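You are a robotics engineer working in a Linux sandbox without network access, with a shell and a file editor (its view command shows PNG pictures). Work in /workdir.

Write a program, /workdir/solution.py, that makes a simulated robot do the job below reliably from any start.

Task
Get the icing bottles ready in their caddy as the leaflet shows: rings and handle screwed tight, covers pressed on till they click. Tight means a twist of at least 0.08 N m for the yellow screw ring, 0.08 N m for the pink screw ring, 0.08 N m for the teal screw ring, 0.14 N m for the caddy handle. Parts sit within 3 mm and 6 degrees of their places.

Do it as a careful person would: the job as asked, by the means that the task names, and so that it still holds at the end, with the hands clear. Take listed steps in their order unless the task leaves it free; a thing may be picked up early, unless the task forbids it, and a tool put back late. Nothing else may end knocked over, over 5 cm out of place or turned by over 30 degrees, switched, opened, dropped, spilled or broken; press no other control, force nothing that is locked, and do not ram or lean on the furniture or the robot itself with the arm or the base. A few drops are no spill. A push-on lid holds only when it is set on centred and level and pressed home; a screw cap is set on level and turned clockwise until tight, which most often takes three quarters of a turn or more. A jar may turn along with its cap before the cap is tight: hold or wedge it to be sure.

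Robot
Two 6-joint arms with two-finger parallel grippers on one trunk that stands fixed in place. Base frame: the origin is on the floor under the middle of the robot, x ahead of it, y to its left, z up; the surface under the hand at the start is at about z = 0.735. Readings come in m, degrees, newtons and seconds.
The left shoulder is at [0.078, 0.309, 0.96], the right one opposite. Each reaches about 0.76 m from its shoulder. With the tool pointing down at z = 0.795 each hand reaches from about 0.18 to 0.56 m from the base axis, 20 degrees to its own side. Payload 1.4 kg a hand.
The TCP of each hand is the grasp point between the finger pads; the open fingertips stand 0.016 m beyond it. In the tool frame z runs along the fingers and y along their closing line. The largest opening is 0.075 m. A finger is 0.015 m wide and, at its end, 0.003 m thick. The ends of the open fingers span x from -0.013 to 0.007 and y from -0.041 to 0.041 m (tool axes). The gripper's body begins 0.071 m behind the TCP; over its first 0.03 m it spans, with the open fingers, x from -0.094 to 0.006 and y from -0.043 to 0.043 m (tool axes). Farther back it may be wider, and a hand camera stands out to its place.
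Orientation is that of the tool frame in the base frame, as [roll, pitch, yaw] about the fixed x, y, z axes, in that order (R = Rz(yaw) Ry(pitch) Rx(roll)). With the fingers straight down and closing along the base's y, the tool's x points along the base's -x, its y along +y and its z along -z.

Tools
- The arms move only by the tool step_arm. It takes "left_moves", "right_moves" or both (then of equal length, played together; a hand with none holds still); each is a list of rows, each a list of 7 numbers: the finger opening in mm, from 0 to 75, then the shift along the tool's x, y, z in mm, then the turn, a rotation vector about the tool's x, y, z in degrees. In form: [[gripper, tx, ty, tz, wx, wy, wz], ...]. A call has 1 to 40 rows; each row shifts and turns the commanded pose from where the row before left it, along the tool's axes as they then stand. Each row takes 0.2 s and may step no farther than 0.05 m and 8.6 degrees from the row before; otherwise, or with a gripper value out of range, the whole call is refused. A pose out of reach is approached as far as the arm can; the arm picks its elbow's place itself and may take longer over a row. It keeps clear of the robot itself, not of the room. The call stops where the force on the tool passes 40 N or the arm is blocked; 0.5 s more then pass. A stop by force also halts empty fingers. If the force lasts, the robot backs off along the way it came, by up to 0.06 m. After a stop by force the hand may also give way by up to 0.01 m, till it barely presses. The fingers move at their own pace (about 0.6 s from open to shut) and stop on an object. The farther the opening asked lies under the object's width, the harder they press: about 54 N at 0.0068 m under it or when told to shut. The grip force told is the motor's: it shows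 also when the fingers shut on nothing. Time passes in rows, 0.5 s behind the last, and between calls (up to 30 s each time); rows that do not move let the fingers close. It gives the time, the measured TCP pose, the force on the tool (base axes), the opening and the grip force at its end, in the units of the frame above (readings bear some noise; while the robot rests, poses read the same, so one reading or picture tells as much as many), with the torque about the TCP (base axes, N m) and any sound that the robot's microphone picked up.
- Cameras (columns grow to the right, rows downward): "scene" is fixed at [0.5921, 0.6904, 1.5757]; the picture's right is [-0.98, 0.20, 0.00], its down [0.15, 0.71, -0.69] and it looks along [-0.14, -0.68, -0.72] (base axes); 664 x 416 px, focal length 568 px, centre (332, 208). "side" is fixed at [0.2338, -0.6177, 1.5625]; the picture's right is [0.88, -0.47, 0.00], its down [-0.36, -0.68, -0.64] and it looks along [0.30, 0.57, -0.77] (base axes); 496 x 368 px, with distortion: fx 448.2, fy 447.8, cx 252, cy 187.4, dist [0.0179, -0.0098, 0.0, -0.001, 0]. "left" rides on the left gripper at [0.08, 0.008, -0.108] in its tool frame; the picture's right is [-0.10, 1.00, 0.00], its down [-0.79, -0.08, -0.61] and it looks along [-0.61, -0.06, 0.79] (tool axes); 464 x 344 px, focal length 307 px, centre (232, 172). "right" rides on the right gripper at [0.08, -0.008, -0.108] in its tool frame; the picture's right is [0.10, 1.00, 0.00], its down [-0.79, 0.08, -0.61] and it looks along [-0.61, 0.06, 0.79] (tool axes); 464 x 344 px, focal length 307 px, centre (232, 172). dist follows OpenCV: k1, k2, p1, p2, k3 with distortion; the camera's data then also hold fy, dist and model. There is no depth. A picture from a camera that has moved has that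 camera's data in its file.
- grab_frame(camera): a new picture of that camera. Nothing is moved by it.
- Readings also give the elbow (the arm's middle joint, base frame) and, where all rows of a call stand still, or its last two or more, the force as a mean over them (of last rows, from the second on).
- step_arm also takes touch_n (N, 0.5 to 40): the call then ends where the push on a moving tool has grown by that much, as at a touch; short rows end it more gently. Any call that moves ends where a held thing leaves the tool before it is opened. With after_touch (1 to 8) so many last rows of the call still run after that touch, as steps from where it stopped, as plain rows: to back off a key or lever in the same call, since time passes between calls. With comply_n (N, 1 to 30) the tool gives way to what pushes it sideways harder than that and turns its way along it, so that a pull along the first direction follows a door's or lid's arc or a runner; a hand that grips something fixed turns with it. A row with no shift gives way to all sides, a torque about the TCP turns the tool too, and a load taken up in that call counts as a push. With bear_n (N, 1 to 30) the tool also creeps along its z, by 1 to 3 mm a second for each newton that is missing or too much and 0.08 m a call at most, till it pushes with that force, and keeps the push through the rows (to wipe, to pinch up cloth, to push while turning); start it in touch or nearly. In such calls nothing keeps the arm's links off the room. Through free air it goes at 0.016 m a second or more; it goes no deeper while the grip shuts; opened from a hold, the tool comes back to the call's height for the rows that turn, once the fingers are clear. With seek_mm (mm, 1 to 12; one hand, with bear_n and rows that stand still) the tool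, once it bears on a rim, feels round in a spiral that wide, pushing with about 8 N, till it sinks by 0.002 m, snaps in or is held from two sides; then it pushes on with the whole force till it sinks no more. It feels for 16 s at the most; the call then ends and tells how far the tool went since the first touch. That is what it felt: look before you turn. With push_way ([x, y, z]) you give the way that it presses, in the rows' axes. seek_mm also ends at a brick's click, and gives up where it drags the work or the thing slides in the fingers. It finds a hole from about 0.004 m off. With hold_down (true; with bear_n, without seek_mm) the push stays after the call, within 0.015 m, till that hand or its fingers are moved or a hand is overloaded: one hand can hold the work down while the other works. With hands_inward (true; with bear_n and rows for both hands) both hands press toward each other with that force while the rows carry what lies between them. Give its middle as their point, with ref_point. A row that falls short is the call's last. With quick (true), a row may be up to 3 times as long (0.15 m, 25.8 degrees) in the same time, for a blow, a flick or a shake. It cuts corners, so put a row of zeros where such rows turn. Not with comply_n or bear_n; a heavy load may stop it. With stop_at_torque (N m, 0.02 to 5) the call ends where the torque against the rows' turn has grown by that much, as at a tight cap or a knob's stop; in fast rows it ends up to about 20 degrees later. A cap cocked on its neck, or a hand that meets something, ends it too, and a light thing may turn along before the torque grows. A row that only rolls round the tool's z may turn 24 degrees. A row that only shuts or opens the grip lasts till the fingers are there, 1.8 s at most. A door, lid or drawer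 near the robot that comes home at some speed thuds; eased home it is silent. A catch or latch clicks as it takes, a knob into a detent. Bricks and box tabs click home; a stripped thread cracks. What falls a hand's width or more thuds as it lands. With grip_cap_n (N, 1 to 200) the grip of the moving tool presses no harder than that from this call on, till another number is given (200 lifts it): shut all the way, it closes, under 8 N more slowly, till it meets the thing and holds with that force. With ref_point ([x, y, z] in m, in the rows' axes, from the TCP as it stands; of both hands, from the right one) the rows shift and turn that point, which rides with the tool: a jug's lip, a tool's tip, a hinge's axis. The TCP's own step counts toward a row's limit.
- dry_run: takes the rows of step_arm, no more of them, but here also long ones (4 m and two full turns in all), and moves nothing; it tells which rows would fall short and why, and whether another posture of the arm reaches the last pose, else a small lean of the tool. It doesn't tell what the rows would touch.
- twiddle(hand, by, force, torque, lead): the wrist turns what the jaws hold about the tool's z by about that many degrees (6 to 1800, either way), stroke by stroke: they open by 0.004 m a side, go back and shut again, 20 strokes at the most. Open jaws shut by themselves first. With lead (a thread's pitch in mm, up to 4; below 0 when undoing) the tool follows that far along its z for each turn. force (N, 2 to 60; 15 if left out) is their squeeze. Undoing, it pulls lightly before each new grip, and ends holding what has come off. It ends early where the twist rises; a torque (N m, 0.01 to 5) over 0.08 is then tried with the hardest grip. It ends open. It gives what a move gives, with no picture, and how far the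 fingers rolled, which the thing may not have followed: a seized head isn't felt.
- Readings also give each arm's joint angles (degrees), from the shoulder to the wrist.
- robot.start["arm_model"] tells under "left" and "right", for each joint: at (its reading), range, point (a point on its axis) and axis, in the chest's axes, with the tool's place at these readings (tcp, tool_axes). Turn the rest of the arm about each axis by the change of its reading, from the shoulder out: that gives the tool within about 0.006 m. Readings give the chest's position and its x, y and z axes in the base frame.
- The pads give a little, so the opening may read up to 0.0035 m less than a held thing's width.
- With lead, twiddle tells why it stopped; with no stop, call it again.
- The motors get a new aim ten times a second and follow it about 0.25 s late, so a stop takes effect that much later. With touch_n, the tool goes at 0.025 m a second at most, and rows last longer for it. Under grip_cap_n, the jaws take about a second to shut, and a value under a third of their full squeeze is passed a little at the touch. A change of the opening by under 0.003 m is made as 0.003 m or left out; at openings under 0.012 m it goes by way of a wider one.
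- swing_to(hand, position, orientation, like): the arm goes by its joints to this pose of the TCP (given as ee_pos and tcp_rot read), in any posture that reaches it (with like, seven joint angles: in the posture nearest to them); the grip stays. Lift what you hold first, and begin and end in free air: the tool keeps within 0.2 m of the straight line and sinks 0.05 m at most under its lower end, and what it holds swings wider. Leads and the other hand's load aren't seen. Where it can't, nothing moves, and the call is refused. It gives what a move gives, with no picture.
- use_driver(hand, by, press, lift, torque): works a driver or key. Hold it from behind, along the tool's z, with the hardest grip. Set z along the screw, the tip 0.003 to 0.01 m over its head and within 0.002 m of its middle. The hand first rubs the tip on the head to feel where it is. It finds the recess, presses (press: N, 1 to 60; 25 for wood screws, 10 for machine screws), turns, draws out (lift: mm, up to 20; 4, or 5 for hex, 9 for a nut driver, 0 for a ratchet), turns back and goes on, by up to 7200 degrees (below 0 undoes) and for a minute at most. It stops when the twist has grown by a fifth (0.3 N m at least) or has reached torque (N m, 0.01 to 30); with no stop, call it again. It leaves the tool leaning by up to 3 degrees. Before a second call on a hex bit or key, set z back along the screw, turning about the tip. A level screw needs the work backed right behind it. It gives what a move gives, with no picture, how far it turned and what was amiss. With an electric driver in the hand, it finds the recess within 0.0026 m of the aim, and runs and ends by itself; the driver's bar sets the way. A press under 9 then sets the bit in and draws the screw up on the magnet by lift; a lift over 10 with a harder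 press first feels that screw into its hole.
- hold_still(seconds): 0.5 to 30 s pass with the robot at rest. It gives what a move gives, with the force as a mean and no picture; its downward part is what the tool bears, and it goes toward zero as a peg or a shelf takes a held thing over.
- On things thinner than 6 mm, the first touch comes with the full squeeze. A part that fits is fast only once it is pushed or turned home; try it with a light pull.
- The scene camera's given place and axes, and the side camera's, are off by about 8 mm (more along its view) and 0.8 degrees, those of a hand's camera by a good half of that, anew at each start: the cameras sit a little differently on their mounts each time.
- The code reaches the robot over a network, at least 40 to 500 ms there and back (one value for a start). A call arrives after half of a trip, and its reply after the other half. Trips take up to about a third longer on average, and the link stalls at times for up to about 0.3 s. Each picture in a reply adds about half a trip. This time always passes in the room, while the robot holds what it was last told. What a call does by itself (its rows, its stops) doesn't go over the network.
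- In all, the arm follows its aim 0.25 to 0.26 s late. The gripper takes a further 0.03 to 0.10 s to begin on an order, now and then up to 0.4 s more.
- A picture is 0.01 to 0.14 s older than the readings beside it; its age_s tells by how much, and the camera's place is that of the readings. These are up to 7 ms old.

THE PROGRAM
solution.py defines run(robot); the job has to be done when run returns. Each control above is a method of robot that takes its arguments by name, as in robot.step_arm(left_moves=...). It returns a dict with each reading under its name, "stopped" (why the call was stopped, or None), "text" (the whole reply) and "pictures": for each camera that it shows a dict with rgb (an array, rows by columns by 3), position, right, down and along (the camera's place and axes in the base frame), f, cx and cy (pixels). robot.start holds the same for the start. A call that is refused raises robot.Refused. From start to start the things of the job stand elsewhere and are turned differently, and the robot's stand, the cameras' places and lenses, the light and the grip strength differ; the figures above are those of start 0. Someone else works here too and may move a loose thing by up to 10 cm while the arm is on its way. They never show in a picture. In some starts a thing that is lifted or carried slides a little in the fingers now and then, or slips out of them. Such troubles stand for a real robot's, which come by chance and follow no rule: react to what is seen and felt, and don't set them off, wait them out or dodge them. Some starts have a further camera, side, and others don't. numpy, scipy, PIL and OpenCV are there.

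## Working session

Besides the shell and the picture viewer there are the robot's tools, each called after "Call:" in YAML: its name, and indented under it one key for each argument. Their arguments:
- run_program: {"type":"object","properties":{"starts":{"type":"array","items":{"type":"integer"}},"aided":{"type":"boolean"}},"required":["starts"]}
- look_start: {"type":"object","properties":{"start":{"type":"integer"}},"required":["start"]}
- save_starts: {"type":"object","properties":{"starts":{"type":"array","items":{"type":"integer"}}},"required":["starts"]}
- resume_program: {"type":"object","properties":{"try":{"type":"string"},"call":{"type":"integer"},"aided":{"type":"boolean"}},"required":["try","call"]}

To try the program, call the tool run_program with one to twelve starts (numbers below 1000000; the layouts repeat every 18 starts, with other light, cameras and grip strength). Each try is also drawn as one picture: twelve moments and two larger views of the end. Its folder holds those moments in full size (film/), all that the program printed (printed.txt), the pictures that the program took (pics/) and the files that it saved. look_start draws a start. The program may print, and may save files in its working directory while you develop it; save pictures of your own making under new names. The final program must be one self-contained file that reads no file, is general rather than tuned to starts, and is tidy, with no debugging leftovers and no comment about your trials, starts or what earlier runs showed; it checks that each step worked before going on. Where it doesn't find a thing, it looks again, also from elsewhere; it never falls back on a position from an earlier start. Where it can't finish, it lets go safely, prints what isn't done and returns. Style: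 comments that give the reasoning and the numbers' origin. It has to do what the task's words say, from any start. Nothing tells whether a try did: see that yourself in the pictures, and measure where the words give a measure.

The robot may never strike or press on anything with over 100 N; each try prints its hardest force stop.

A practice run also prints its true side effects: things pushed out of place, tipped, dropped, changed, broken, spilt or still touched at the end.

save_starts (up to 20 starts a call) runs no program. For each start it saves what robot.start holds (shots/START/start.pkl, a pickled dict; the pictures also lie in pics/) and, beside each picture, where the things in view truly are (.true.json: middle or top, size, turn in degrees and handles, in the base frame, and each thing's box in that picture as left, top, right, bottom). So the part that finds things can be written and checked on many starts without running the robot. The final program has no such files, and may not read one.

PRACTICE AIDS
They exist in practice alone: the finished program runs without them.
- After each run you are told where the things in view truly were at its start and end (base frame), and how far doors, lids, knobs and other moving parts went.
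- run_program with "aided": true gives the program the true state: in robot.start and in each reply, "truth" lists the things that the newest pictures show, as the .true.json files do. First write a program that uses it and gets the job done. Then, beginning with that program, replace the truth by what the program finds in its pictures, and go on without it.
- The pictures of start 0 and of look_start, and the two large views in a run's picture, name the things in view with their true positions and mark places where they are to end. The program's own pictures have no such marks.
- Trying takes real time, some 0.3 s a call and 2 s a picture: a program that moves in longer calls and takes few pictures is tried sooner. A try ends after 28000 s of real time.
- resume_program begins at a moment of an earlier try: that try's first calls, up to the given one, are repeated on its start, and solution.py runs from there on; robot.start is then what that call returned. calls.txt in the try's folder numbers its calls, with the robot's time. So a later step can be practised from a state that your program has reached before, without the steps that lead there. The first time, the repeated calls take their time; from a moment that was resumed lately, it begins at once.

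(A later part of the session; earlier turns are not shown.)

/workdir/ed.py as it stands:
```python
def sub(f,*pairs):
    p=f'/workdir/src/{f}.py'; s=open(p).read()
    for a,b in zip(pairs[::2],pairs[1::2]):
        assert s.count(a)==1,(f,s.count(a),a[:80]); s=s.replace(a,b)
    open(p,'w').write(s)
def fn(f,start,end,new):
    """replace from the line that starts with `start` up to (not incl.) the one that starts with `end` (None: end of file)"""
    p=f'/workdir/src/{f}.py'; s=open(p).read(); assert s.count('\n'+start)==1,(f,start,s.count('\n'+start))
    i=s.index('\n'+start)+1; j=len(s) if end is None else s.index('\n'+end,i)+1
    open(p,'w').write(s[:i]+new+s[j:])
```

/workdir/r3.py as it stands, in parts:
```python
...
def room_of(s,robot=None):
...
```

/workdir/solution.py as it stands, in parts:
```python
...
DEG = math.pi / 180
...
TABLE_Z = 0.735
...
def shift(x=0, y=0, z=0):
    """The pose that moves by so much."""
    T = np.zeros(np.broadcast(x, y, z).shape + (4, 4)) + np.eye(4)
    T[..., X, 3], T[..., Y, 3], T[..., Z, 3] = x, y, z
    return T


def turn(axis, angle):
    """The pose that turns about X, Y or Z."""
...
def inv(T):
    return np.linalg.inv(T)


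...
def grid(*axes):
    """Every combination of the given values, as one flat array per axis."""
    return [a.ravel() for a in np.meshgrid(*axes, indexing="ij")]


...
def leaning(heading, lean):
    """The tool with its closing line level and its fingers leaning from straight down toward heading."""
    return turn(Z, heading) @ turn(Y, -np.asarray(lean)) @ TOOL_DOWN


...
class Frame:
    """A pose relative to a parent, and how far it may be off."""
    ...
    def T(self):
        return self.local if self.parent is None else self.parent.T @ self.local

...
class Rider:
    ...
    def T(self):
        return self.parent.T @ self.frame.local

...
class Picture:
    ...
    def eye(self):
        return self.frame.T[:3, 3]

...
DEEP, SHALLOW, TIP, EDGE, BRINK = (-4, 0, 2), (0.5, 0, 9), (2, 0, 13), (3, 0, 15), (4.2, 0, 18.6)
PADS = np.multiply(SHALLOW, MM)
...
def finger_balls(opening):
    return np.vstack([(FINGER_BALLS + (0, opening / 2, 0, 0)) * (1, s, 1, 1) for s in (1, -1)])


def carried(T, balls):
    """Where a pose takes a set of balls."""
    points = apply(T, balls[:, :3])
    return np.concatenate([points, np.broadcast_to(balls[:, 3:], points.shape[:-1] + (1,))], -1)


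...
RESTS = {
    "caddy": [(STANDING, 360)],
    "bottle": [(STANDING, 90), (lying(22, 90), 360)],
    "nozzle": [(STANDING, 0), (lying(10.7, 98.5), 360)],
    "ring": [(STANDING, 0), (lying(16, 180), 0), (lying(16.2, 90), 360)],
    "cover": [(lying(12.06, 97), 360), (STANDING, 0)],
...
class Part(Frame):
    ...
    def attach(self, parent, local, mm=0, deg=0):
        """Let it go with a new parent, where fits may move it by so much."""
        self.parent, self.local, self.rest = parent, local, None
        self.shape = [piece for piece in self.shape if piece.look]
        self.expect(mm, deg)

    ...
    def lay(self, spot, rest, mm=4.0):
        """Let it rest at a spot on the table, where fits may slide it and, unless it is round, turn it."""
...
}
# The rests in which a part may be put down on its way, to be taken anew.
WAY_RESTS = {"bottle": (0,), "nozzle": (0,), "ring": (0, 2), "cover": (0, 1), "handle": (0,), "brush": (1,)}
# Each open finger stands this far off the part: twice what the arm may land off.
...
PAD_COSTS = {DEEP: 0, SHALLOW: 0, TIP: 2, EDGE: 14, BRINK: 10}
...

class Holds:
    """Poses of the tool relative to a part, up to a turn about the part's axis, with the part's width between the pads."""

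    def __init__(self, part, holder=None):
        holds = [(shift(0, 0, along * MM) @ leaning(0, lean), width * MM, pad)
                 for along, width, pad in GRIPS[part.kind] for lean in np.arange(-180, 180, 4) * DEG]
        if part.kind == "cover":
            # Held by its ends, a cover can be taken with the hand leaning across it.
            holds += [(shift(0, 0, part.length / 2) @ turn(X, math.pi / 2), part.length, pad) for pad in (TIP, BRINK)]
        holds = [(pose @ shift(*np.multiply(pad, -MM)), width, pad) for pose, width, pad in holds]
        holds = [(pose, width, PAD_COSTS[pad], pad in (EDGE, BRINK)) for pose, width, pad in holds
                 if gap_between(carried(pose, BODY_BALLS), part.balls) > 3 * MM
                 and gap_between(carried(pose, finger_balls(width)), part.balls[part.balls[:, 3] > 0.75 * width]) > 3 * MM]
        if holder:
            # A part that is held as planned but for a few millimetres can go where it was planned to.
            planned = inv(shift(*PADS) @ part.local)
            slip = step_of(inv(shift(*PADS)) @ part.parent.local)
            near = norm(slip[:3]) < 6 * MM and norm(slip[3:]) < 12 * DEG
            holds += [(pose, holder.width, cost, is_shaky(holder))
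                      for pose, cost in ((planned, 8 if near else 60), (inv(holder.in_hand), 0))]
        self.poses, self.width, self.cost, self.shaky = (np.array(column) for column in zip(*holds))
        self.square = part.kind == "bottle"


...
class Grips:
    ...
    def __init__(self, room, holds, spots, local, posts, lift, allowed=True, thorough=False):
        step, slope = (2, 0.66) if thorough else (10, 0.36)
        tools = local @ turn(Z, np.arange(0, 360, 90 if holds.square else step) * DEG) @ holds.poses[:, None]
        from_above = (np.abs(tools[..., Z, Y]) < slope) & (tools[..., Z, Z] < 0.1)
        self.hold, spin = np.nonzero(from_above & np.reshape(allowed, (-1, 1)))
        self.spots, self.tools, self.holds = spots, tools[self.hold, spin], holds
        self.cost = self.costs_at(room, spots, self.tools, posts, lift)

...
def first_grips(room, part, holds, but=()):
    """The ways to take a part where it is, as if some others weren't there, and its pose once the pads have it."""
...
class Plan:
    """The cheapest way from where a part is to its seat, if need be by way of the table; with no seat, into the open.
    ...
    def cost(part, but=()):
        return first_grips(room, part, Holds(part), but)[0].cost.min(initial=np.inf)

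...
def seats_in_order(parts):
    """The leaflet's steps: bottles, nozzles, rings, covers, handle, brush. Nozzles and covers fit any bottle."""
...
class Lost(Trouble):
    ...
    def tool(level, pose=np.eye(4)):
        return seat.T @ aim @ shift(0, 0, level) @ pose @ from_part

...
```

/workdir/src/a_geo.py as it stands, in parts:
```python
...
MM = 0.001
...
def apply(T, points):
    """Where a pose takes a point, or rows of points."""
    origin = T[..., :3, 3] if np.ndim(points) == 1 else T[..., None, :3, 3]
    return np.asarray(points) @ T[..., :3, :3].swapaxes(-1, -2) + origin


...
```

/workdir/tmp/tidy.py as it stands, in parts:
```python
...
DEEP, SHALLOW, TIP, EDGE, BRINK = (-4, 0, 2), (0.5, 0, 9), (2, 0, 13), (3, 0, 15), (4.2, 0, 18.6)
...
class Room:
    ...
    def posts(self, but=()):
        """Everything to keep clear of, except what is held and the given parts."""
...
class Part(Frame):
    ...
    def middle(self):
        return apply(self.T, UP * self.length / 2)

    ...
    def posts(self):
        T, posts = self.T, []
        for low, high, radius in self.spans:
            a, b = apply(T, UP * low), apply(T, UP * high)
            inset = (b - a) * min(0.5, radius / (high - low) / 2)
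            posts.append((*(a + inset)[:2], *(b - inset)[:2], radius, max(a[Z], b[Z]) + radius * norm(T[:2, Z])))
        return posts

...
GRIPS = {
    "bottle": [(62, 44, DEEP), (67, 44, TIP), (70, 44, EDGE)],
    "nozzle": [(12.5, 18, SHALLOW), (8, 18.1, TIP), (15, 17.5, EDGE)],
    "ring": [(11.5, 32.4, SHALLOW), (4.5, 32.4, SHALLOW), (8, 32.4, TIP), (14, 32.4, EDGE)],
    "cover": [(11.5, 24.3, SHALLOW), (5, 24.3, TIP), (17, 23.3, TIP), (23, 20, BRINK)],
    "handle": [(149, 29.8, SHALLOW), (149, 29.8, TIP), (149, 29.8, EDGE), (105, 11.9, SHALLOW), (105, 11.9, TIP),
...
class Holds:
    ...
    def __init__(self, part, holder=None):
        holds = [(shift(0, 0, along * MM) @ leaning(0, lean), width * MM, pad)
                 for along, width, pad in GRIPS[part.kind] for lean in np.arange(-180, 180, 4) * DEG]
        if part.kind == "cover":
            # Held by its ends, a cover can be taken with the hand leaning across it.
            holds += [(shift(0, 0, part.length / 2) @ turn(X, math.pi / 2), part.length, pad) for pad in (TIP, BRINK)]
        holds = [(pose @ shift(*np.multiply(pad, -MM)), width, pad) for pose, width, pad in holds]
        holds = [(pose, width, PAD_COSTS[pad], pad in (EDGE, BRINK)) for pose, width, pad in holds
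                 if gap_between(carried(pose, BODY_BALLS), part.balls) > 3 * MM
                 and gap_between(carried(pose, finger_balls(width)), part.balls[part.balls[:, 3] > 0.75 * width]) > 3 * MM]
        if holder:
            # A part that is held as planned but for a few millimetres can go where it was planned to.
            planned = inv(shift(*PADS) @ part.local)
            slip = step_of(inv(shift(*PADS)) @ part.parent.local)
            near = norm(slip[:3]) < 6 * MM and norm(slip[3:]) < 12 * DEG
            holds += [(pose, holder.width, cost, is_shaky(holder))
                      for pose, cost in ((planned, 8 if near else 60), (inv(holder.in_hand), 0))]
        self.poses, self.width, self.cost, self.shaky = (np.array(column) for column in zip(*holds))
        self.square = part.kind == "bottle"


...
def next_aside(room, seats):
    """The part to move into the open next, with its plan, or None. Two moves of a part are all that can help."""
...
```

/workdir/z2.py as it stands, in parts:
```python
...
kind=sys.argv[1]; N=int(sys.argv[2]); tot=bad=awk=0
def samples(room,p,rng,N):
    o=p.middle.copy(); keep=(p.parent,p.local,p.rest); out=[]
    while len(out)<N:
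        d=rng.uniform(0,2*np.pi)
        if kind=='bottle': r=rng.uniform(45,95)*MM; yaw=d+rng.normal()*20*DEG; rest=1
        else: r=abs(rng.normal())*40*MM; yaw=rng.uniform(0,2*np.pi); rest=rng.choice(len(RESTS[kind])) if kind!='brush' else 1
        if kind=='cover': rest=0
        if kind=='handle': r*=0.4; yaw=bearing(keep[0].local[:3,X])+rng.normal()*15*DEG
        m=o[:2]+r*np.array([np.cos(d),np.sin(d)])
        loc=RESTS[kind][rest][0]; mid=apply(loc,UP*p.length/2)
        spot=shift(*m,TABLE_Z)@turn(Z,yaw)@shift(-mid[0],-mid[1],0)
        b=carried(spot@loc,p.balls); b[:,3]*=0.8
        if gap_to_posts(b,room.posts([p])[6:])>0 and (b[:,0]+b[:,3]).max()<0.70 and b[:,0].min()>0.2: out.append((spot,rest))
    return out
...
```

```bash
cd /workdir; sleep 120; tail -n 3 tmp/z2a.txt; grep -c "   none" tmp/z2a.txt tmp/z2b.txt; cat r2.py; cat src/a_geo.py | sed -n 1,176p
```

```text
   none 3 teal bottle [456.0 273.0] rest 1 yaw 80
   none 3 teal bottle [469.0 146.0] rest 1 yaw -2
3 pink bottle (271,84) none 1 awk 0 | teal bottle (418,199) none 6 awk 0 | yellow bottle (337,195) none 0 awk 0
tmp/z2a.txt:34
tmp/z2b.txt:37
from replay import *
G=lib("spy",*os.environ.get("EXP","").split(),"go"); globals().update({k:v for k,v in G.items() if not k.startswith('__') and k not in('load','runs')})
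NAMES={'bottle caddy':'caddy','piping nozzle':'nozzle','nozzle cover':'cover','caddy handle':'handle','nozzle brush':'brush'}
def tname(t): return NAMES.get(t['name'],t['name'].replace(' icing','').replace(' screw',''))
def topview(room,s=2):
    im=cv2.resize(np.dstack([(room.free_table>0)*120+np.minimum(room.free_table*1500,100)]*3).astype('uint8'),None,fx=s,fy=s,interpolation=cv2.INTER_NEAREST)
    px=lambda x,y:(int((y-WORK_AREA[0,1])/CELL*s),int((x-WORK_AREA[0,0])/CELL*s))
    for posts,c in((room.fixtures,(255,0,0)),([p for q in room.parts for p in q.posts],(0,0,255))):
        for p in posts: cv2.line(im,px(*p[:2]),px(*p[2:4]),c,max(1,int(2*p[4]/CELL*s)))
    return np.ascontiguousarray(im[::-1,::-1])
if __name__=='__main__':
  ims=[]
  for run in runs(11):
    if not os.path.exists(f'runs/{run}/survey.pkl'): continue
    room,pics=undump(f'runs/{run}/survey.pkl'); tr=load(run)[0][2]['truth']
    print(run[9:],' '.join('%s%.1f'%(p.kind[0],min([norm(p.middle[:2]-t['centre'][:2])/MM for t in tr if tname(t)==p.name] or [-1])) for p in room.parts))
    map_table(room,pics); ims.append(topview(room))
  mont(ims[:6],2,'tmp/p.png')
"""Get the icing bottles ready in their caddy, as the leaflet shows.

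The leaflet's steps: bottles into their pockets, a nozzle on each, the ring of each bottle's colour screwed tight, the
covers pressed on till they click, the handle screwed tight, the brush into its hole.

The fits leave under a millimetre of play, while the arms are soft and stand some degrees off their readings. So:
- Everything is measured by fitting the parts' outlines to the hand cameras' pictures. The first fits, to the caddy and
  the fingers, also give the errors of the joints and of the cameras' mounts.
- The arms are steered joint by joint, allowing for friction and sag, and while one hand sets a part in, the other
  watches from the side.
- A step counts only once it is seen, felt or heard to have worked. After any trouble the part is looked for again and
  the step is planned anew from there.

Lengths are in metres and angles in radians, unless a comment says otherwise.
"""
import math
from contextlib import contextmanager, suppress
from itertools import combinations, islice, product

import cv2
import numpy as np
from scipy.optimize import least_squares
from scipy.spatial import ConvexHull
from scipy.spatial.transform import Rotation

MM = 0.001
DEG = math.pi / 180
# The height of the table, as the task gives it.
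TABLE_Z = 0.735
UP = np.array([0.0, 0.0, 1.0])
X, Y, Z = 0, 1, 2


class Trouble(Exception):
    """A step didn't work out; it is tried anew from what a fresh look shows."""


# ---------------------------------------------------------------- poses (4x4, also in stacks)

def unit(v):
    return np.asarray(v, float) / np.linalg.norm(v, axis=-1, keepdims=True)


def norm(v):
    return np.linalg.norm(v, axis=-1)


def wrap(angle, period=2 * math.pi):
    return (angle + period / 2) % period - period / 2


def shift(x=0, y=0, z=0):
    """The pose that moves by so much."""
    T = np.zeros(np.broadcast(x, y, z).shape + (4, 4)) + np.eye(4)
    T[..., X, 3], T[..., Y, 3], T[..., Z, 3] = x, y, z
    return T


def turn(axis, angle):
    """The pose that turns about X, Y or Z."""
    T = np.zeros(np.shape(angle) + (4, 4)) + np.eye(4)
    i, j = (axis + 1) % 3, (axis + 2) % 3
    T[..., i, i] = T[..., j, j] = np.cos(angle)
    T[..., j, i] = np.sin(angle)
    T[..., i, j] = -T[..., j, i]
    return T


def nudge(step):
    """The pose for a shift and a rotation vector."""
    T = shift(*step[:3])
    T[:3, :3] = cv2.Rodrigues(np.asarray(step[3:], float))[0]
    return T


def step_of(T):
    """The shift and the rotation vector of a pose."""
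    return np.concatenate([T[..., :3, 3], Rotation.from_matrix(T[..., :3, :3]).as_rotvec()], -1)


def inv(T):
    return np.linalg.inv(T)


def apply(T, points):
    """Where a pose takes a point, or rows of points."""
    origin = T[..., :3, 3] if np.ndim(points) == 1 else T[..., None, :3, 3]
    return np.asarray(points) @ T[..., :3, :3].swapaxes(-1, -2) + origin


def grid(*axes):
    """Every combination of the given values, as one flat array per axis."""
    return [a.ravel() for a in np.meshgrid(*axes, indexing="ij")]


def bearing(v):
    """The direction of a vector as seen from above."""
    return np.arctan2(v[..., Y], v[..., X])


TOOL_DOWN = turn(Y, math.pi)


def leaning(heading, lean):
    """The tool with its closing line level and its fingers leaning from straight down toward heading."""
    return turn(Z, heading) @ turn(Y, -np.asarray(lean)) @ TOOL_DOWN


# ---------------------------------------------------------------- the arms' kinematics

# Link sizes and joint ranges as robot.start["arm_model"] gives them.
UPPER, FORE, FORE_BEND = 0.264, math.hypot(0.245, 0.06), math.atan2(0.06, 0.245)
LOW = np.radians([-148, -88, 2, -88, 2, -118])
HIGH = np.radians([173, 118, 175, 88, 178, 118])
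# Joint 0 turns the whole arm about the upright; the last three are the wrist's.
SHOULDER, ELBOW, PITCH, SWING, ROLL = range(1, 6)


def bend_for(span):
    """The angle between upper arm and forearm that puts the wrist so far from the shoulder; NaN if none does."""
    cosine = (span ** 2 - UPPER ** 2 - FORE ** 2) / (2 * UPPER * FORE)
    return np.arccos(np.where(np.abs(cosine) <= 1, cosine, np.nan))


class Chain:
    """An arm's six joints. side is 1 for the right arm and -1 for the left."""

    def __init__(self, side):
        self.side, self.base, self.zero = side, shift(0.06, -0.3 * side, 0.96), np.zeros(6)
        self.tcp = np.array([-0.044, 0, -0.1663])

    def links(self, q):
        """The frames after each joint, and last the tool's."""
        s, q = self.side, q + self.zero
        frames = [self.base @ turn(Z, s * q[..., 0])]
        for link in (shift(0.02) @ turn(Y, q[..., 1]),
                     shift(0, 0, UPPER) @ turn(Y, q[..., 2] - math.pi / 2),
                     shift(0.245, 0, 0.06) @ turn(Y, q[..., 3] - math.pi / 2),
                     shift(0, 0, -0.074) @ turn(X, -s * (q[..., 4] - math.pi / 2)),
                     turn(Z, -s * q[..., 5]),
                     shift(*self.tcp) @ TOOL_DOWN):
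            frames.append(frames[-1] @ link)
        return frames

    def fk(self, q):
        """The tool's pose at given joint angles."""
        return self.links(q)[-1]

    def ik(self, T):
        """Joint angles for a tool pose, elbow up; NaN where it is out of reach."""
        T = inv(self.base) @ T
        w = apply(T, self.tcp)
        azimuth = bearing(w)
        M = turn(Z, -azimuth) @ T @ TOOL_DOWN
        pitch = np.arctan2(M[..., 0, 2], M[..., 2, 2])
        swing = -np.arcsin(np.clip(M[..., 1, 2], -1, 1))
        roll = np.arctan2(M[..., 1, 0], M[..., 1, 1])
        out, up = norm(w[..., :2]) - 0.02 + 0.074 * np.sin(pitch), w[..., Z] + 0.074 * np.cos(pitch)
        bend = bend_for(np.hypot(out, up))
        shoulder = np.arctan2(out, up) - np.arctan2(FORE * np.sin(bend), UPPER + FORE * np.cos(bend))
        elbow, s = bend + FORE_BEND, self.side
        q = [s * azimuth, shoulder, elbow, math.pi + pitch - shoulder - elbow, math.pi / 2 - s * swing, -s * roll]
        return np.stack(q, -1) - self.zero

    def twists(self, q):
        """Motion of the tool per radian of each joint: rows 0-2 the shift at the origin, rows 3-5 the turn."""
        frames, s = self.links(q), self.side
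        axes = np.array([k * f[:3, i] for f, i, k in zip(frames, (Z, Y, Y, Y, X, Z), (s, 1, 1, 1, -s, -s))])
        return np.vstack([np.cross([f[:3, 3] for f in frames[:6]], axes).T, axes.T])

    def jacobian(self, q, point):
        """Shift of a point that rides on the tool (rows 0-2) and turn (rows 3-5), per radian of each joint."""
        twists = self.twists(q)
        return np.vstack([twists[:3] + np.cross(twists[3:].T, point).T, twists[3:]])
```

```bash
cd /workdir; kill -- -$(cat /tmp/bash_jobs.1000/8dd38d0318e5/pid); sleep 1; python3 - <<'E'
s=open('z2.py').read()
s=s.replace("    while len(out)<N:\n","    for _ in range(3000):\n        if len(out)==N: break\n").replace("tot+=N;","tot+=len(c);").replace("room.posts([p])[6:])>0","[q for q in room.posts([p])[6:] if kind!='brush' or True])>0")
open('z2.py','w').write(s)
E
python3 - <<'E'
from r3 import *
for s in range(18):
    room=room_of(s); print(s,' '.join('%s(%.0f,%.0f)'%(p.kind[:2],*p.middle[:2]/MM) for p in room.parts))
E
export OMP_NUM_THREADS=1 OPENBLAS_NUM_THREADS=1
A=$(seq 0 17)
(timeout 250 python3 z2.py bottle 12 4 5 6 7 8 > tmp/z2c.txt; timeout 280 python3 z2.py handle 8 $A > tmp/z2handle.txt) & (timeout 270 python3 z2.py cover 6 $A > tmp/z2cover.txt; timeout 270 python3 z2.py nozzle 6 $A > tmp/z2nozzle.txt); wait; tail -n 100 tmp/z2c.txt tmp/z2handle.txt tmp/z2cover.txt tmp/z2nozzle.txt | grep -E "   none|total|==>"
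```

```text
0 ca(489,35) bo(642,82) bo(538,289) bo(454,199) br(391,296) ha(306,145) ri(393,-317) ri(597,-165) ri(432,-163) co(485,-287) co(421,-245) co(350,-110) no(662,-210) no(712,-298) no(634,207)
1 ca(440,35) bo(424,-131) bo(593,100) bo(573,-69) br(341,296) ha(412,198) ri(350,-202) ri(296,56) ri(395,-276) co(541,-232) co(262,-62) co(472,-246) no(304,-108) no(238,-212) no(471,-196)
2 ca(540,35) bo(358,186) bo(470,181) bo(620,192) br(440,294) ha(625,325) ri(379,-242) ri(608,-296) ri(733,-207) co(726,48) co(491,-233) co(342,-121) no(381,-10) no(339,23) no(388,50)
3 ca(426,6) bo(271,84) bo(337,195) bo(418,199) br(341,296) ha(604,203) ri(306,-264) ri(495,-146) ri(282,-71) co(608,-78) co(412,-181) co(360,-177) no(518,-311) no(493,181) no(564,107)
4 ca(594,-2) bo(445,-101) bo(401,89) bo(750,-152) br(490,244) ha(597,164) ri(491,-244) ri(629,-214) ri(458,-386) co(580,-352) co(525,-365) co(670,-129) no(604,-281) no(412,-16) no(425,-329)
5 ca(522,121) bo(336,261) bo(654,316) bo(514,271) br(391,346) ha(664,129) ri(318,-166) ri(664,-143) ri(516,-145) co(477,-219) co(340,-37) co(493,-64) no(311,130) no(637,-85) no(566,-202)
6 ca(489,136) bo(294,106) bo(361,309) bo(532,325) br(390,397) ha(661,203) ri(534,-132) ri(354,102) ri(304,-114) co(477,-85) co(624,93) co(356,-147) no(557,-248) no(628,-225) no(359,252)
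7 ca(439,-65) bo(248,113) bo(565,187) bo(447,121) br(340,196) ha(349,114) ri(283,-156) ri(605,-40) ri(402,-301) co(624,-139) co(288,-235) co(526,-271) no(480,-206) no(630,-317) no(248,-358)
8 ca(520,86) bo(326,216) bo(537,276) bo(663,338) br(382,338) ha(342,104) ri(656,167) ri(604,-122) ri(371,-69) co(406,-195) co(426,-75) co(574,-184) no(318,-296) no(413,253) no(387,-124)
9 ca(490,85) bo(468,250) bo(571,348) bo(680,29) br(392,345) ha(679,260) ri(352,154) ri(592,-254) ri(354,33) co(560,-83) co(484,-58) co(335,-139) no(450,-198) no(302,98) no(684,-67)
10 ca(510,49) bo(413,228) bo(622,251) bo(297,229) br(390,296) ha(329,24) ri(646,-22) ri(588,-170) ri(318,145) co(439,-153) co(559,-326) co(536,-85) no(495,-196) no(436,-232) no(553,205)
11 ca(482,34) bo(323,151) bo(631,198) bo(308,236) br(391,297) ha(504,280) ri(444,-222) ri(629,89) ri(628,-97) co(356,-229) co(346,-112) co(541,-183) no(474,-341) no(525,-104) no(592,-183)
12 ca(332,56) bo(522,72) bo(501,261) bo(627,28) br(341,246) ha(383,294) ri(274,-175) ri(307,-379) ri(585,-126) co(481,-300) co(540,-39) co(419,-339) no(316,-284) no(531,-158) no(429,-252)
13 ca(493,150) bo(319,194) bo(356,293) bo(322,451) br(391,396) ha(651,315) ri(528,-150) ri(510,-248) ri(607,-115) co(365,-175) co(461,-101) co(462,-51) no(328,94) no(360,-11) no(636,195)
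14 ca(489,88) bo(612,275) bo(395,232) bo(424,462) br(391,395) ha(309,261) ri(472,-163) ri(587,-55) ri(415,-239) co(414,-46) co(673,-145) co(309,132) no(516,342) no(440,341) no(698,167)
15 ca(491,-65) bo(672,104) bo(511,231) bo(588,-275) br(391,190) ha(300,-12) ri(588,-402) ri(632,-15) ri(421,-200) co(645,-91) co(339,-288) co(429,-357) no(436,-283) no(496,-412) no(331,-184)
16 ca(531,39) bo(429,236) bo(547,326) bo(379,-42) br(441,295) ha(654,276) ri(566,-169) ri(406,-190) ri(392,-120) co(402,-359) co(554,-348) co(513,-191) no(486,183) no(693,89) no(673,-160)
17 ca(507,-68) bo(485,77) bo(695,173) bo(289,-82) br(340,196) ha(526,209) ri(490,-440) ri(272,9) ri(352,-207) co(565,-223) co(316,-380) co(463,-209) no(516,-311) no(385,-413) no(384,-286)
==> tmp/z2c.txt <==
   none 5 pink bottle [325.0 307.0] rest 1 yaw 105
   none 5 pink bottle [324.0 349.0] rest 1 yaw 86
   none 5 yellow bottle [667.0 370.0] rest 1 yaw 87
   none 5 yellow bottle [670.0 389.0] rest 1 yaw 81
   none 5 yellow bottle [619.0 240.0] rest 1 yaw -84
   none 5 yellow bottle [626.0 380.0] rest 1 yaw 98
   none 5 yellow bottle [629.0 268.0] rest 1 yaw -91
   none 6 teal bottle [508.0 261.0] rest 1 yaw -145
   none 7 yellow bottle [475.0 174.0] rest 1 yaw -159
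   none 7 yellow bottle [574.0  99.0] rest 1 yaw -101
   none 7 teal bottle [464.0 192.0] rest 1 yaw 95
   none 8 yellow bottle [515.0 332.0] rest 1 yaw 102
   none 8 teal bottle [622.0 373.0] rest 1 yaw 112
   none 8 teal bottle [644.0 255.0] rest 1 yaw -119
   none 8 teal bottle [638.0 263.0] rest 1 yaw -111
   none 8 teal bottle [648.0 247.0] rest 1 yaw -113
   none 8 teal bottle [612.0 396.0] rest 1 yaw 89
bottle total 168 none 17 awkward 0
==> tmp/z2handle.txt <==
handle total 144 none 0 awkward 0
==> tmp/z2cover.txt <==
   none 2 cover [674.0  41.0] rest 0 yaw 36
   none 2 cover [666.0  47.0] rest 0 yaw -90
   none 2 cover [677.0  29.0] rest 0 yaw 69
   none 2 cover [664.0   4.0] rest 0 yaw 83
cover total 324 none 4 awkward 0
==> tmp/z2nozzle.txt <==
   none 16 nozzle [683.0  71.0] rest 1 yaw 54
   none 16 nozzle [653.0  51.0] rest 1 yaw 21
nozzle total 324 none 2 awkward 1
```

```bash
cd /workdir; cp solution.py old/solution_024.py; cat tmp/z2a.txt tmp/z2b.txt tmp/z2c.txt | grep "   none" | sort -k2,2n -s > tmp/nones.txt; wc -l tmp/nones.txt
python3 - <<'E'
from ed import *
sub('h_plan',
'''# The rests in which a part may be put down on its way, to be taken anew.
WAY_RESTS = {"bottle": (0,),''','''# A bottle that has fallen over can also be taken by its neck, which is round and leaves the fingers more room.
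NECK = (88, 23.8, TIP)
# The rests in which a part may be put down on its way, to be taken anew.
WAY_RESTS = {"bottle": (0, 1),''',
'''        if holder:
            # A part that is held as planned''','''        if part.kind == "bottle" and part.rest == 1:
            holds += [(pose, NECK[1] * MM, PAD_COSTS[EDGE], True) for pose in neck_holds()]
        if holder:
            # A part that is held as planned''',
'''class Holds:
''','''def neck_holds():
    """Tool poses on a bottle's neck, all round a quarter of it, in which the fingers stay clear of its shoulder at 81 mm."""
    along, width, pad = NECK
    spin, lean = grid(np.arange(0, 90, 10) * DEG, np.arange(-176, 180, 8) * DEG)
    poses = shift(0, 0, along * MM) @ leaning(spin, lean) @ shift(*np.multiply(pad, -MM))
    fingers = carried(poses, finger_balls(width * MM))
    return poses[(fingers[..., Z] - fingers[..., 3]).min(1) > 82 * MM]


class Holds:
''',
'''        step, slope = (2, 0.66) if thorough else (10, 0.36)
        tools = local @ turn(Z, np.arange(0, 360, 90 if holds.square else step) * DEG) @ holds.poses[:, None]''',
'''        step, slope = (90, 0.66) if holds.square else (2, 0.66) if thorough else (10, 0.36)
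        tools = local @ turn(Z, np.arange(0, 360, step) * DEG) @ holds.poses[:, None]''')
E
cat > z3.py <<'E'
from r3 import *
import re
def cases(sel=None):
    for l in open('tmp/nones.txt'):
        m=re.match(r'\s+none (\d+) (\w+) bottle \[\s*([-\d.]+)\s+([-\d.]+)\s*\] rest 1 yaw ([-\d]+)',l)
        yield int(m[1]),m[2],float(m[3]),float(m[4]),float(m[5])
def setup(s,col,x,y,yaw,rooms={}):
    room=room_of(s); seats=seats_in_order(room.parts)
    while seats[0].part.colour!=col: st=seats.pop(0); st.part.attach(st,np.eye(4))
    p=seats[0].part; p.lay(shift(x*MM,y*MM,TABLE_Z)@turn(Z,yaw*DEG)@shift(-0.051),1)
    return room,seats,p
def chain(room,seat):
    p=seat.part; s=''; lean=lambda T:np.arccos(-T[2,2])/DEG
    try:
        for k in range(4):
            P=Plan(room,p,seat); a=P.arm
            s+='[%.1f] %s%.0f w%.0f slope%.0f'%(P.cost,a.hand[0],lean(P.tool),P.width/MM,np.arcsin(abs(P.tool[2,1]))/DEG); a.load=p; a.by_tips=P.shaky; a.width=P.width; p.attach(Frame(shift(*PADS),Frame(P.tool)),inv(P.tool@shift(*PADS))@p.T)
            P=Plan(room,p,seat); a.load=None; s+='>%.0f'%lean(P.tool)
            if P.rest is None: break
            s+='s%d '%P.rest; p.lay(P.then@inv(RESTS[p.kind][P.rest][0]),P.rest)
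    except Trouble as e: s+='FAIL'
    return s
if __name__=='__main__':
    bad=0; C=list(cases())[int(sys.argv[2])::int(sys.argv[3])]
    for c in C:
        room,seats,p=setup(*c); t=time.time()
        if sys.argv[1]=='q':
            h=Holds(p); g=first_grips(room,p,h)[0]; cost=g.cost.min(initial=np.inf); bad+=np.isinf(cost)
            print(c,'%.1f'%cost,len(h.width),'%.1fs'%(time.time()-t),flush=True)
        else: print(c,chain(room,seats[0]),'%.0fs'%(time.time()-t),flush=True)
    print('bad',bad,'of',len(C))
E
export OMP_NUM_THREADS=1 OPENBLAS_NUM_THREADS=1; python3 z3.py q 0 2 > tmp/a.txt & python3 z3.py q 1 2 > tmp/b.txt; wait; cat tmp/a.txt tmp/b.txt
```

```text
88 tmp/nones.txt
(0, 'pink', 671.0, 45.0, -76.0) 12.0 377 0.1s
(0, 'pink', 618.0, 22.0, -115.0) 11.9 377 0.0s
(0, 'pink', 658.0, 28.0, -87.0) 10.3 377 0.0s
(0, 'pink', 645.0, 12.0, -83.0) 10.0 377 0.0s
(0, 'pink', 620.0, -7.0, -92.0) 8.8 377 0.0s
(0, 'teal', 374.0, 170.0, 179.0) 13.2 377 0.1s
(0, 'teal', 487.0, 255.0, 51.0) 8.7 377 0.0s
(1, 'pink', 481.0, -80.0, 34.0) inf 377 0.1s
(1, 'yellow', 595.0, 158.0, 74.0) 8.2 377 0.0s
(1, 'yellow', 533.0, 121.0, 141.0) 10.9 377 0.0s
(1, 'teal', 587.0, -128.0, -82.0) 7.8 377 0.1s
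(1, 'teal', 617.0, -130.0, -70.0) 8.9 377 0.0s
(2, 'yellow', 432.0, 242.0, 149.0) inf 377 0.1s
(2, 'teal', 599.0, 267.0, 86.0) 10.6 377 0.0s
(3, 'teal', 380.0, 130.0, -114.0) 15.4 377 0.1s
(3, 'teal', 356.0, 250.0, 170.0) inf 377 0.1s
(3, 'teal', 456.0, 273.0, 80.0) 8.6 377 0.0s
(5, 'pink', 325.0, 307.0, 105.0) 8.9 377 0.0s
(5, 'yellow', 667.0, 370.0, 87.0) 10.7 377 0.0s
(5, 'yellow', 619.0, 240.0, -84.0) inf 377 0.1s
(5, 'yellow', 629.0, 268.0, -91.0) inf 377 0.1s
(7, 'yellow', 475.0, 174.0, -159.0) inf 377 0.1s
(7, 'teal', 464.0, 192.0, 95.0) 7.9 377 0.0s
(8, 'teal', 622.0, 373.0, 112.0) 7.8 377 0.0s
(8, 'teal', 638.0, 263.0, -111.0) 8.2 377 0.0s
(8, 'teal', 612.0, 396.0, 89.0) 8.5 377 0.0s
(9, 'yellow', 507.0, 312.0, -147.0) 10.9 377 0.0s
(9, 'teal', 622.0, 96.0, 145.0) inf 377 0.1s
(9, 'teal', 661.0, -34.0, -95.0) inf 377 0.1s
(10, 'pink', 340.0, 190.0, -172.0) inf 377 0.1s
(10, 'yellow', 643.0, 162.0, -80.0) inf 377 0.1s
(11, 'yellow', 643.0, 258.0, 76.0) 9.9 377 0.0s
(11, 'teal', 360.0, 246.0, 23.0) inf 377 0.1s
(12, 'teal', 656.0, -7.0, -41.0) inf 377 0.1s
(12, 'teal', 648.0, -47.0, -85.0) 10.1 377 0.0s
(12, 'teal', 668.0, 102.0, 73.0) 14.1 377 0.1s
(12, 'teal', 616.0, 83.0, 91.0) 8.6 377 0.0s
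(13, 'pink', 361.0, 231.0, 49.0) inf 377 0.1s
(13, 'pink', 258.0, 224.0, 176.0) inf 377 0.1s
(14, 'pink', 614.0, 222.0, -111.0) 8.1 377 0.0s
(15, 'pink', 668.0, 183.0, 85.0) 10.8 377 0.0s
(15, 'pink', 668.0, 159.0, 100.0) 9.1 377 0.0s
(17, 'pink', 524.0, 52.0, -22.0) inf 377 0.1s
(17, 'yellow', 674.0, 105.0, -80.0) inf 377 0.1s
bad 16 of 44
(0, 'pink', 622.0, 145.0, 105.0) inf 377 0.1s
(0, 'pink', 629.0, 12.0, -93.0) 9.2 377 0.0s
(0, 'pink', 671.0, 169.0, 84.0) 13.9 377 0.1s
(0, 'pink', 657.0, 18.0, -99.0) 10.4 377 0.0s
(0, 'yellow', 504.0, 259.0, -150.0) inf 377 0.1s
(0, 'teal', 494.0, 250.0, 60.0) 8.5 377 0.0s
(1, 'pink', 332.0, -137.0, -169.0) 11.0 377 0.1s
(1, 'yellow', 621.0, 159.0, 62.0) 10.3 377 0.0s
(1, 'yellow', 636.0, 32.0, -107.0) inf 377 0.1s
(1, 'yellow', 544.0, 100.0, 158.0) inf 377 0.1s
(1, 'teal', 632.0, -80.0, -34.0) inf 377 0.1s
(2, 'pink', 420.0, 227.0, 56.0) inf 377 0.1s
(2, 'teal', 617.0, 260.0, 100.0) 11.4 377 0.0s
(3, 'pink', 287.0, 169.0, 84.0) inf 377 0.1s
(3, 'teal', 369.0, 240.0, 151.0) inf 377 0.1s
(3, 'teal', 453.0, 166.0, -52.0) 9.6 377 0.0s
(3, 'teal', 469.0, 146.0, -2.0) 10.6 377 0.0s
(5, 'pink', 324.0, 349.0, 86.0) 7.5 377 0.0s
(5, 'yellow', 670.0, 389.0, 81.0) 12.6 377 0.1s
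(5, 'yellow', 626.0, 380.0, 98.0) 8.5 377 0.0s
(6, 'teal', 508.0, 261.0, -145.0) inf 377 0.1s
(7, 'yellow', 574.0, 99.0, -101.0) 9.5 377 0.0s
(8, 'yellow', 515.0, 332.0, 102.0) 9.0 377 0.0s
(8, 'teal', 644.0, 255.0, -119.0) 8.2 377 0.0s
(8, 'teal', 648.0, 247.0, -113.0) 9.3 377 0.0s
(9, 'pink', 429.0, 193.0, -147.0) 9.3 377 0.1s
(9, 'yellow', 653.0, 345.0, 29.0) inf 377 0.1s
(9, 'teal', 609.0, 88.0, 87.0) 9.2 377 0.0s
(9, 'teal', 655.0, -32.0, -102.0) 11.8 377 0.0s
(10, 'teal', 361.0, 237.0, 15.0) inf 377 0.1s
(10, 'yellow', 594.0, 340.0, 91.0) 7.8 377 0.0s
(11, 'yellow', 658.0, 124.0, -72.0) inf 377 0.1s
(12, 'teal', 654.0, 84.0, 40.0) inf 377 0.1s
(12, 'teal', 672.0, -19.0, -78.0) 13.0 377 0.1s
(12, 'teal', 643.0, 77.0, 68.0) 12.9 377 0.1s
(12, 'teal', 556.0, 12.0, -175.0) inf 377 0.1s
(13, 'pink', 315.0, 242.0, 102.0) inf 377 0.1s
(13, 'pink', 402.0, 235.0, 21.0) 14.9 377 0.1s
(14, 'pink', 643.0, 220.0, -92.0) 9.4 377 0.0s
(14, 'yellow', 334.0, 202.0, -131.0) inf 377 0.1s
(15, 'pink', 673.0, 167.0, 74.0) 13.9 377 0.1s
(15, 'teal', 619.0, -323.0, -85.0) 9.7 377 0.0s
(17, 'yellow', 657.0, 96.0, -130.0) 9.1 377 0.0s
(17, 'yellow', 651.0, 119.0, -121.0) 8.9 377 0.0s
bad 16 of 44
```

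```bash
cd /workdir; python3 - <<'E'
from ed import *
sub('h_plan',
'''# A bottle that has fallen over can also be taken by its neck, which is round and leaves the fingers more room.
NECK = (88, 23.8, TIP)
''','''# A bottle that has fallen over can also be taken nearer its foot, or by its neck, which is round and leaves more room.
LOW_GRIPS = [(along, 44, pad) for along in (8, 24, 42) for pad in (SHALLOW, TIP)]
NECK = (88, 23.8, TIP)
''',
'''        holds = [(shift(0, 0, along * MM) @ leaning(0, lean), width * MM, pad)
                 for along, width, pad in GRIPS[part.kind] for lean in np.arange(-180, 180, 4) * DEG]''',
'''        fallen = part.kind == "bottle" and part.rest == 1
        holds = [(shift(0, 0, along * MM) @ leaning(0, lean), width * MM, pad)
                 for along, width, pad in GRIPS[part.kind] + fallen * LOW_GRIPS for lean in np.arange(-180, 180, 4) * DEG]''',
'''        if part.kind == "bottle" and part.rest == 1:
''','''        if fallen:
''')
E
cat > z4.py <<'E'
from z3 import *
def vmove(room,p,seat):
    s=''
    for k in range(4):
        P=Plan(room,p,seat); a=P.arm; lean=lambda T:np.arccos(-T[2,2])/DEG
        s+='[%.1f] %s%.0f w%.0f at%.0f sl%.0f'%(P.cost,a.hand[0],lean(P.tool),P.width/MM,apply(inv(P.in_hand),PADS)[2]/MM,np.arcsin(abs(P.tool[2,1]))/DEG); a.load=p; a.by_tips=P.shaky; a.width=P.width; p.attach(Frame(shift(*PADS),Frame(P.tool)),inv(shift(*PADS))@P.in_hand)
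        try: P=Plan(room,p,seat)
        finally: a.load=None
        s+='>%.0f'%lean(P.tool)
        if P.rest is None: break
        s+='s%d '%P.rest; p.lay(P.then@inv(RESTS[p.kind][P.rest][0]),P.rest)
        if seat is None: break
    return s
def vall(room,seats):
    s=''
    try:
        for part,plan in iter(lambda:next_aside(room,seats),None):
            s+=' {aside %s %s}'%(part.name,vmove(room,part,None)); room.moved.append(part)
        s+=' '+vmove(room,seats[0].part,seats[0])
    except Trouble as e: s+=' FAIL'
    return s
if __name__=='__main__':
    C=list(cases())[int(sys.argv[1])::int(sys.argv[2])]
    if len(sys.argv)>3: C=[c for c in C if any(str(c) in l and ' inf ' in l for l in open(sys.argv[3]))]
    for c in C:
        room,seats,p=setup(*c); t=time.time(); print(c,vall(room,seats),'%.0fs'%(time.time()-t),flush=True)
E
export OMP_NUM_THREADS=1 OPENBLAS_NUM_THREADS=1; python3 z3.py q 0 2 > tmp/a.txt & python3 z3.py q 1 2 > tmp/b.txt; wait; cat tmp/a.txt tmp/b.txt > tmp/q.txt; grep -E "inf|bad" tmp/q.txt
timeout 500 python3 z4.py 0 2 tmp/q.txt > tmp/a.txt & timeout 500 python3 z4.py 1 2 tmp/q.txt > tmp/b.txt; wait; cat tmp/a.txt tmp/b.txt
```

```text
(3, 'teal', 356.0, 250.0, 170.0) inf 861 0.1s
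(5, 'yellow', 619.0, 240.0, -84.0) inf 861 0.1s
(5, 'yellow', 629.0, 268.0, -91.0) inf 861 0.1s
(9, 'teal', 661.0, -34.0, -95.0) inf 861 0.1s
(10, 'yellow', 643.0, 162.0, -80.0) inf 861 0.1s
(12, 'teal', 656.0, -7.0, -41.0) inf 861 0.1s
(13, 'pink', 258.0, 224.0, 176.0) inf 861 0.1s
(17, 'yellow', 674.0, 105.0, -80.0) inf 861 0.1s
bad 8 of 44
(1, 'yellow', 636.0, 32.0, -107.0) inf 861 0.1s
(1, 'teal', 632.0, -80.0, -34.0) inf 861 0.1s
bad 2 of 44
(3, 'teal', 356.0, 250.0, 170.0)  {aside yellow bottle [3.3] l4 w44 at55 sl0>4s0 } {aside yellow bottle [3.1] l0 w44 at55 sl0>0s0 } {aside nozzle [3.1] l0 w18 at12 sl0>0s0 } {aside nozzle [3.1] l0 w18 at12 sl0>0s0 } FAIL 28s
(5, 'yellow', 619.0, 240.0, -84.0)  FAIL 7s
(5, 'yellow', 629.0, 268.0, -91.0)  FAIL 6s
(9, 'teal', 661.0, -34.0, -95.0)  {aside cover [3.9] r23 w24 at12 sl0>23s0 } {aside cover [3.3] r1 w24 at12 sl0>1s0 } FAIL 80s
(10, 'yellow', 643.0, 162.0, -80.0)  FAIL 6s
(12, 'teal', 656.0, -7.0, -41.0)  {aside pink bottle [3.7] l20 w44 at54 sl0>20s0 } [8.9] l42 w44 at8 sl0>42s1 [3.5] r46 w44 at60 sl0>44 13s
(13, 'pink', 258.0, 224.0, 176.0)  {aside yellow bottle [3.1] l0 w44 at55 sl0>0s0 } [6.1] l6 w44 at8 sl0>6s1 [2.8] l46 w44 at60 sl0>44 10s
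(17, 'yellow', 674.0, 105.0, -80.0)  FAIL 7s
(1, 'yellow', 636.0, 32.0, -107.0)  {aside teal bottle [4.0] r28 w44 at54 sl0>28s0 } [9.3] r54 w44 at69 sl0>36s0 [1.1] r16 w44 at54 sl0>16 12s
(1, 'teal', 632.0, -80.0, -34.0)  FAIL 5s
```

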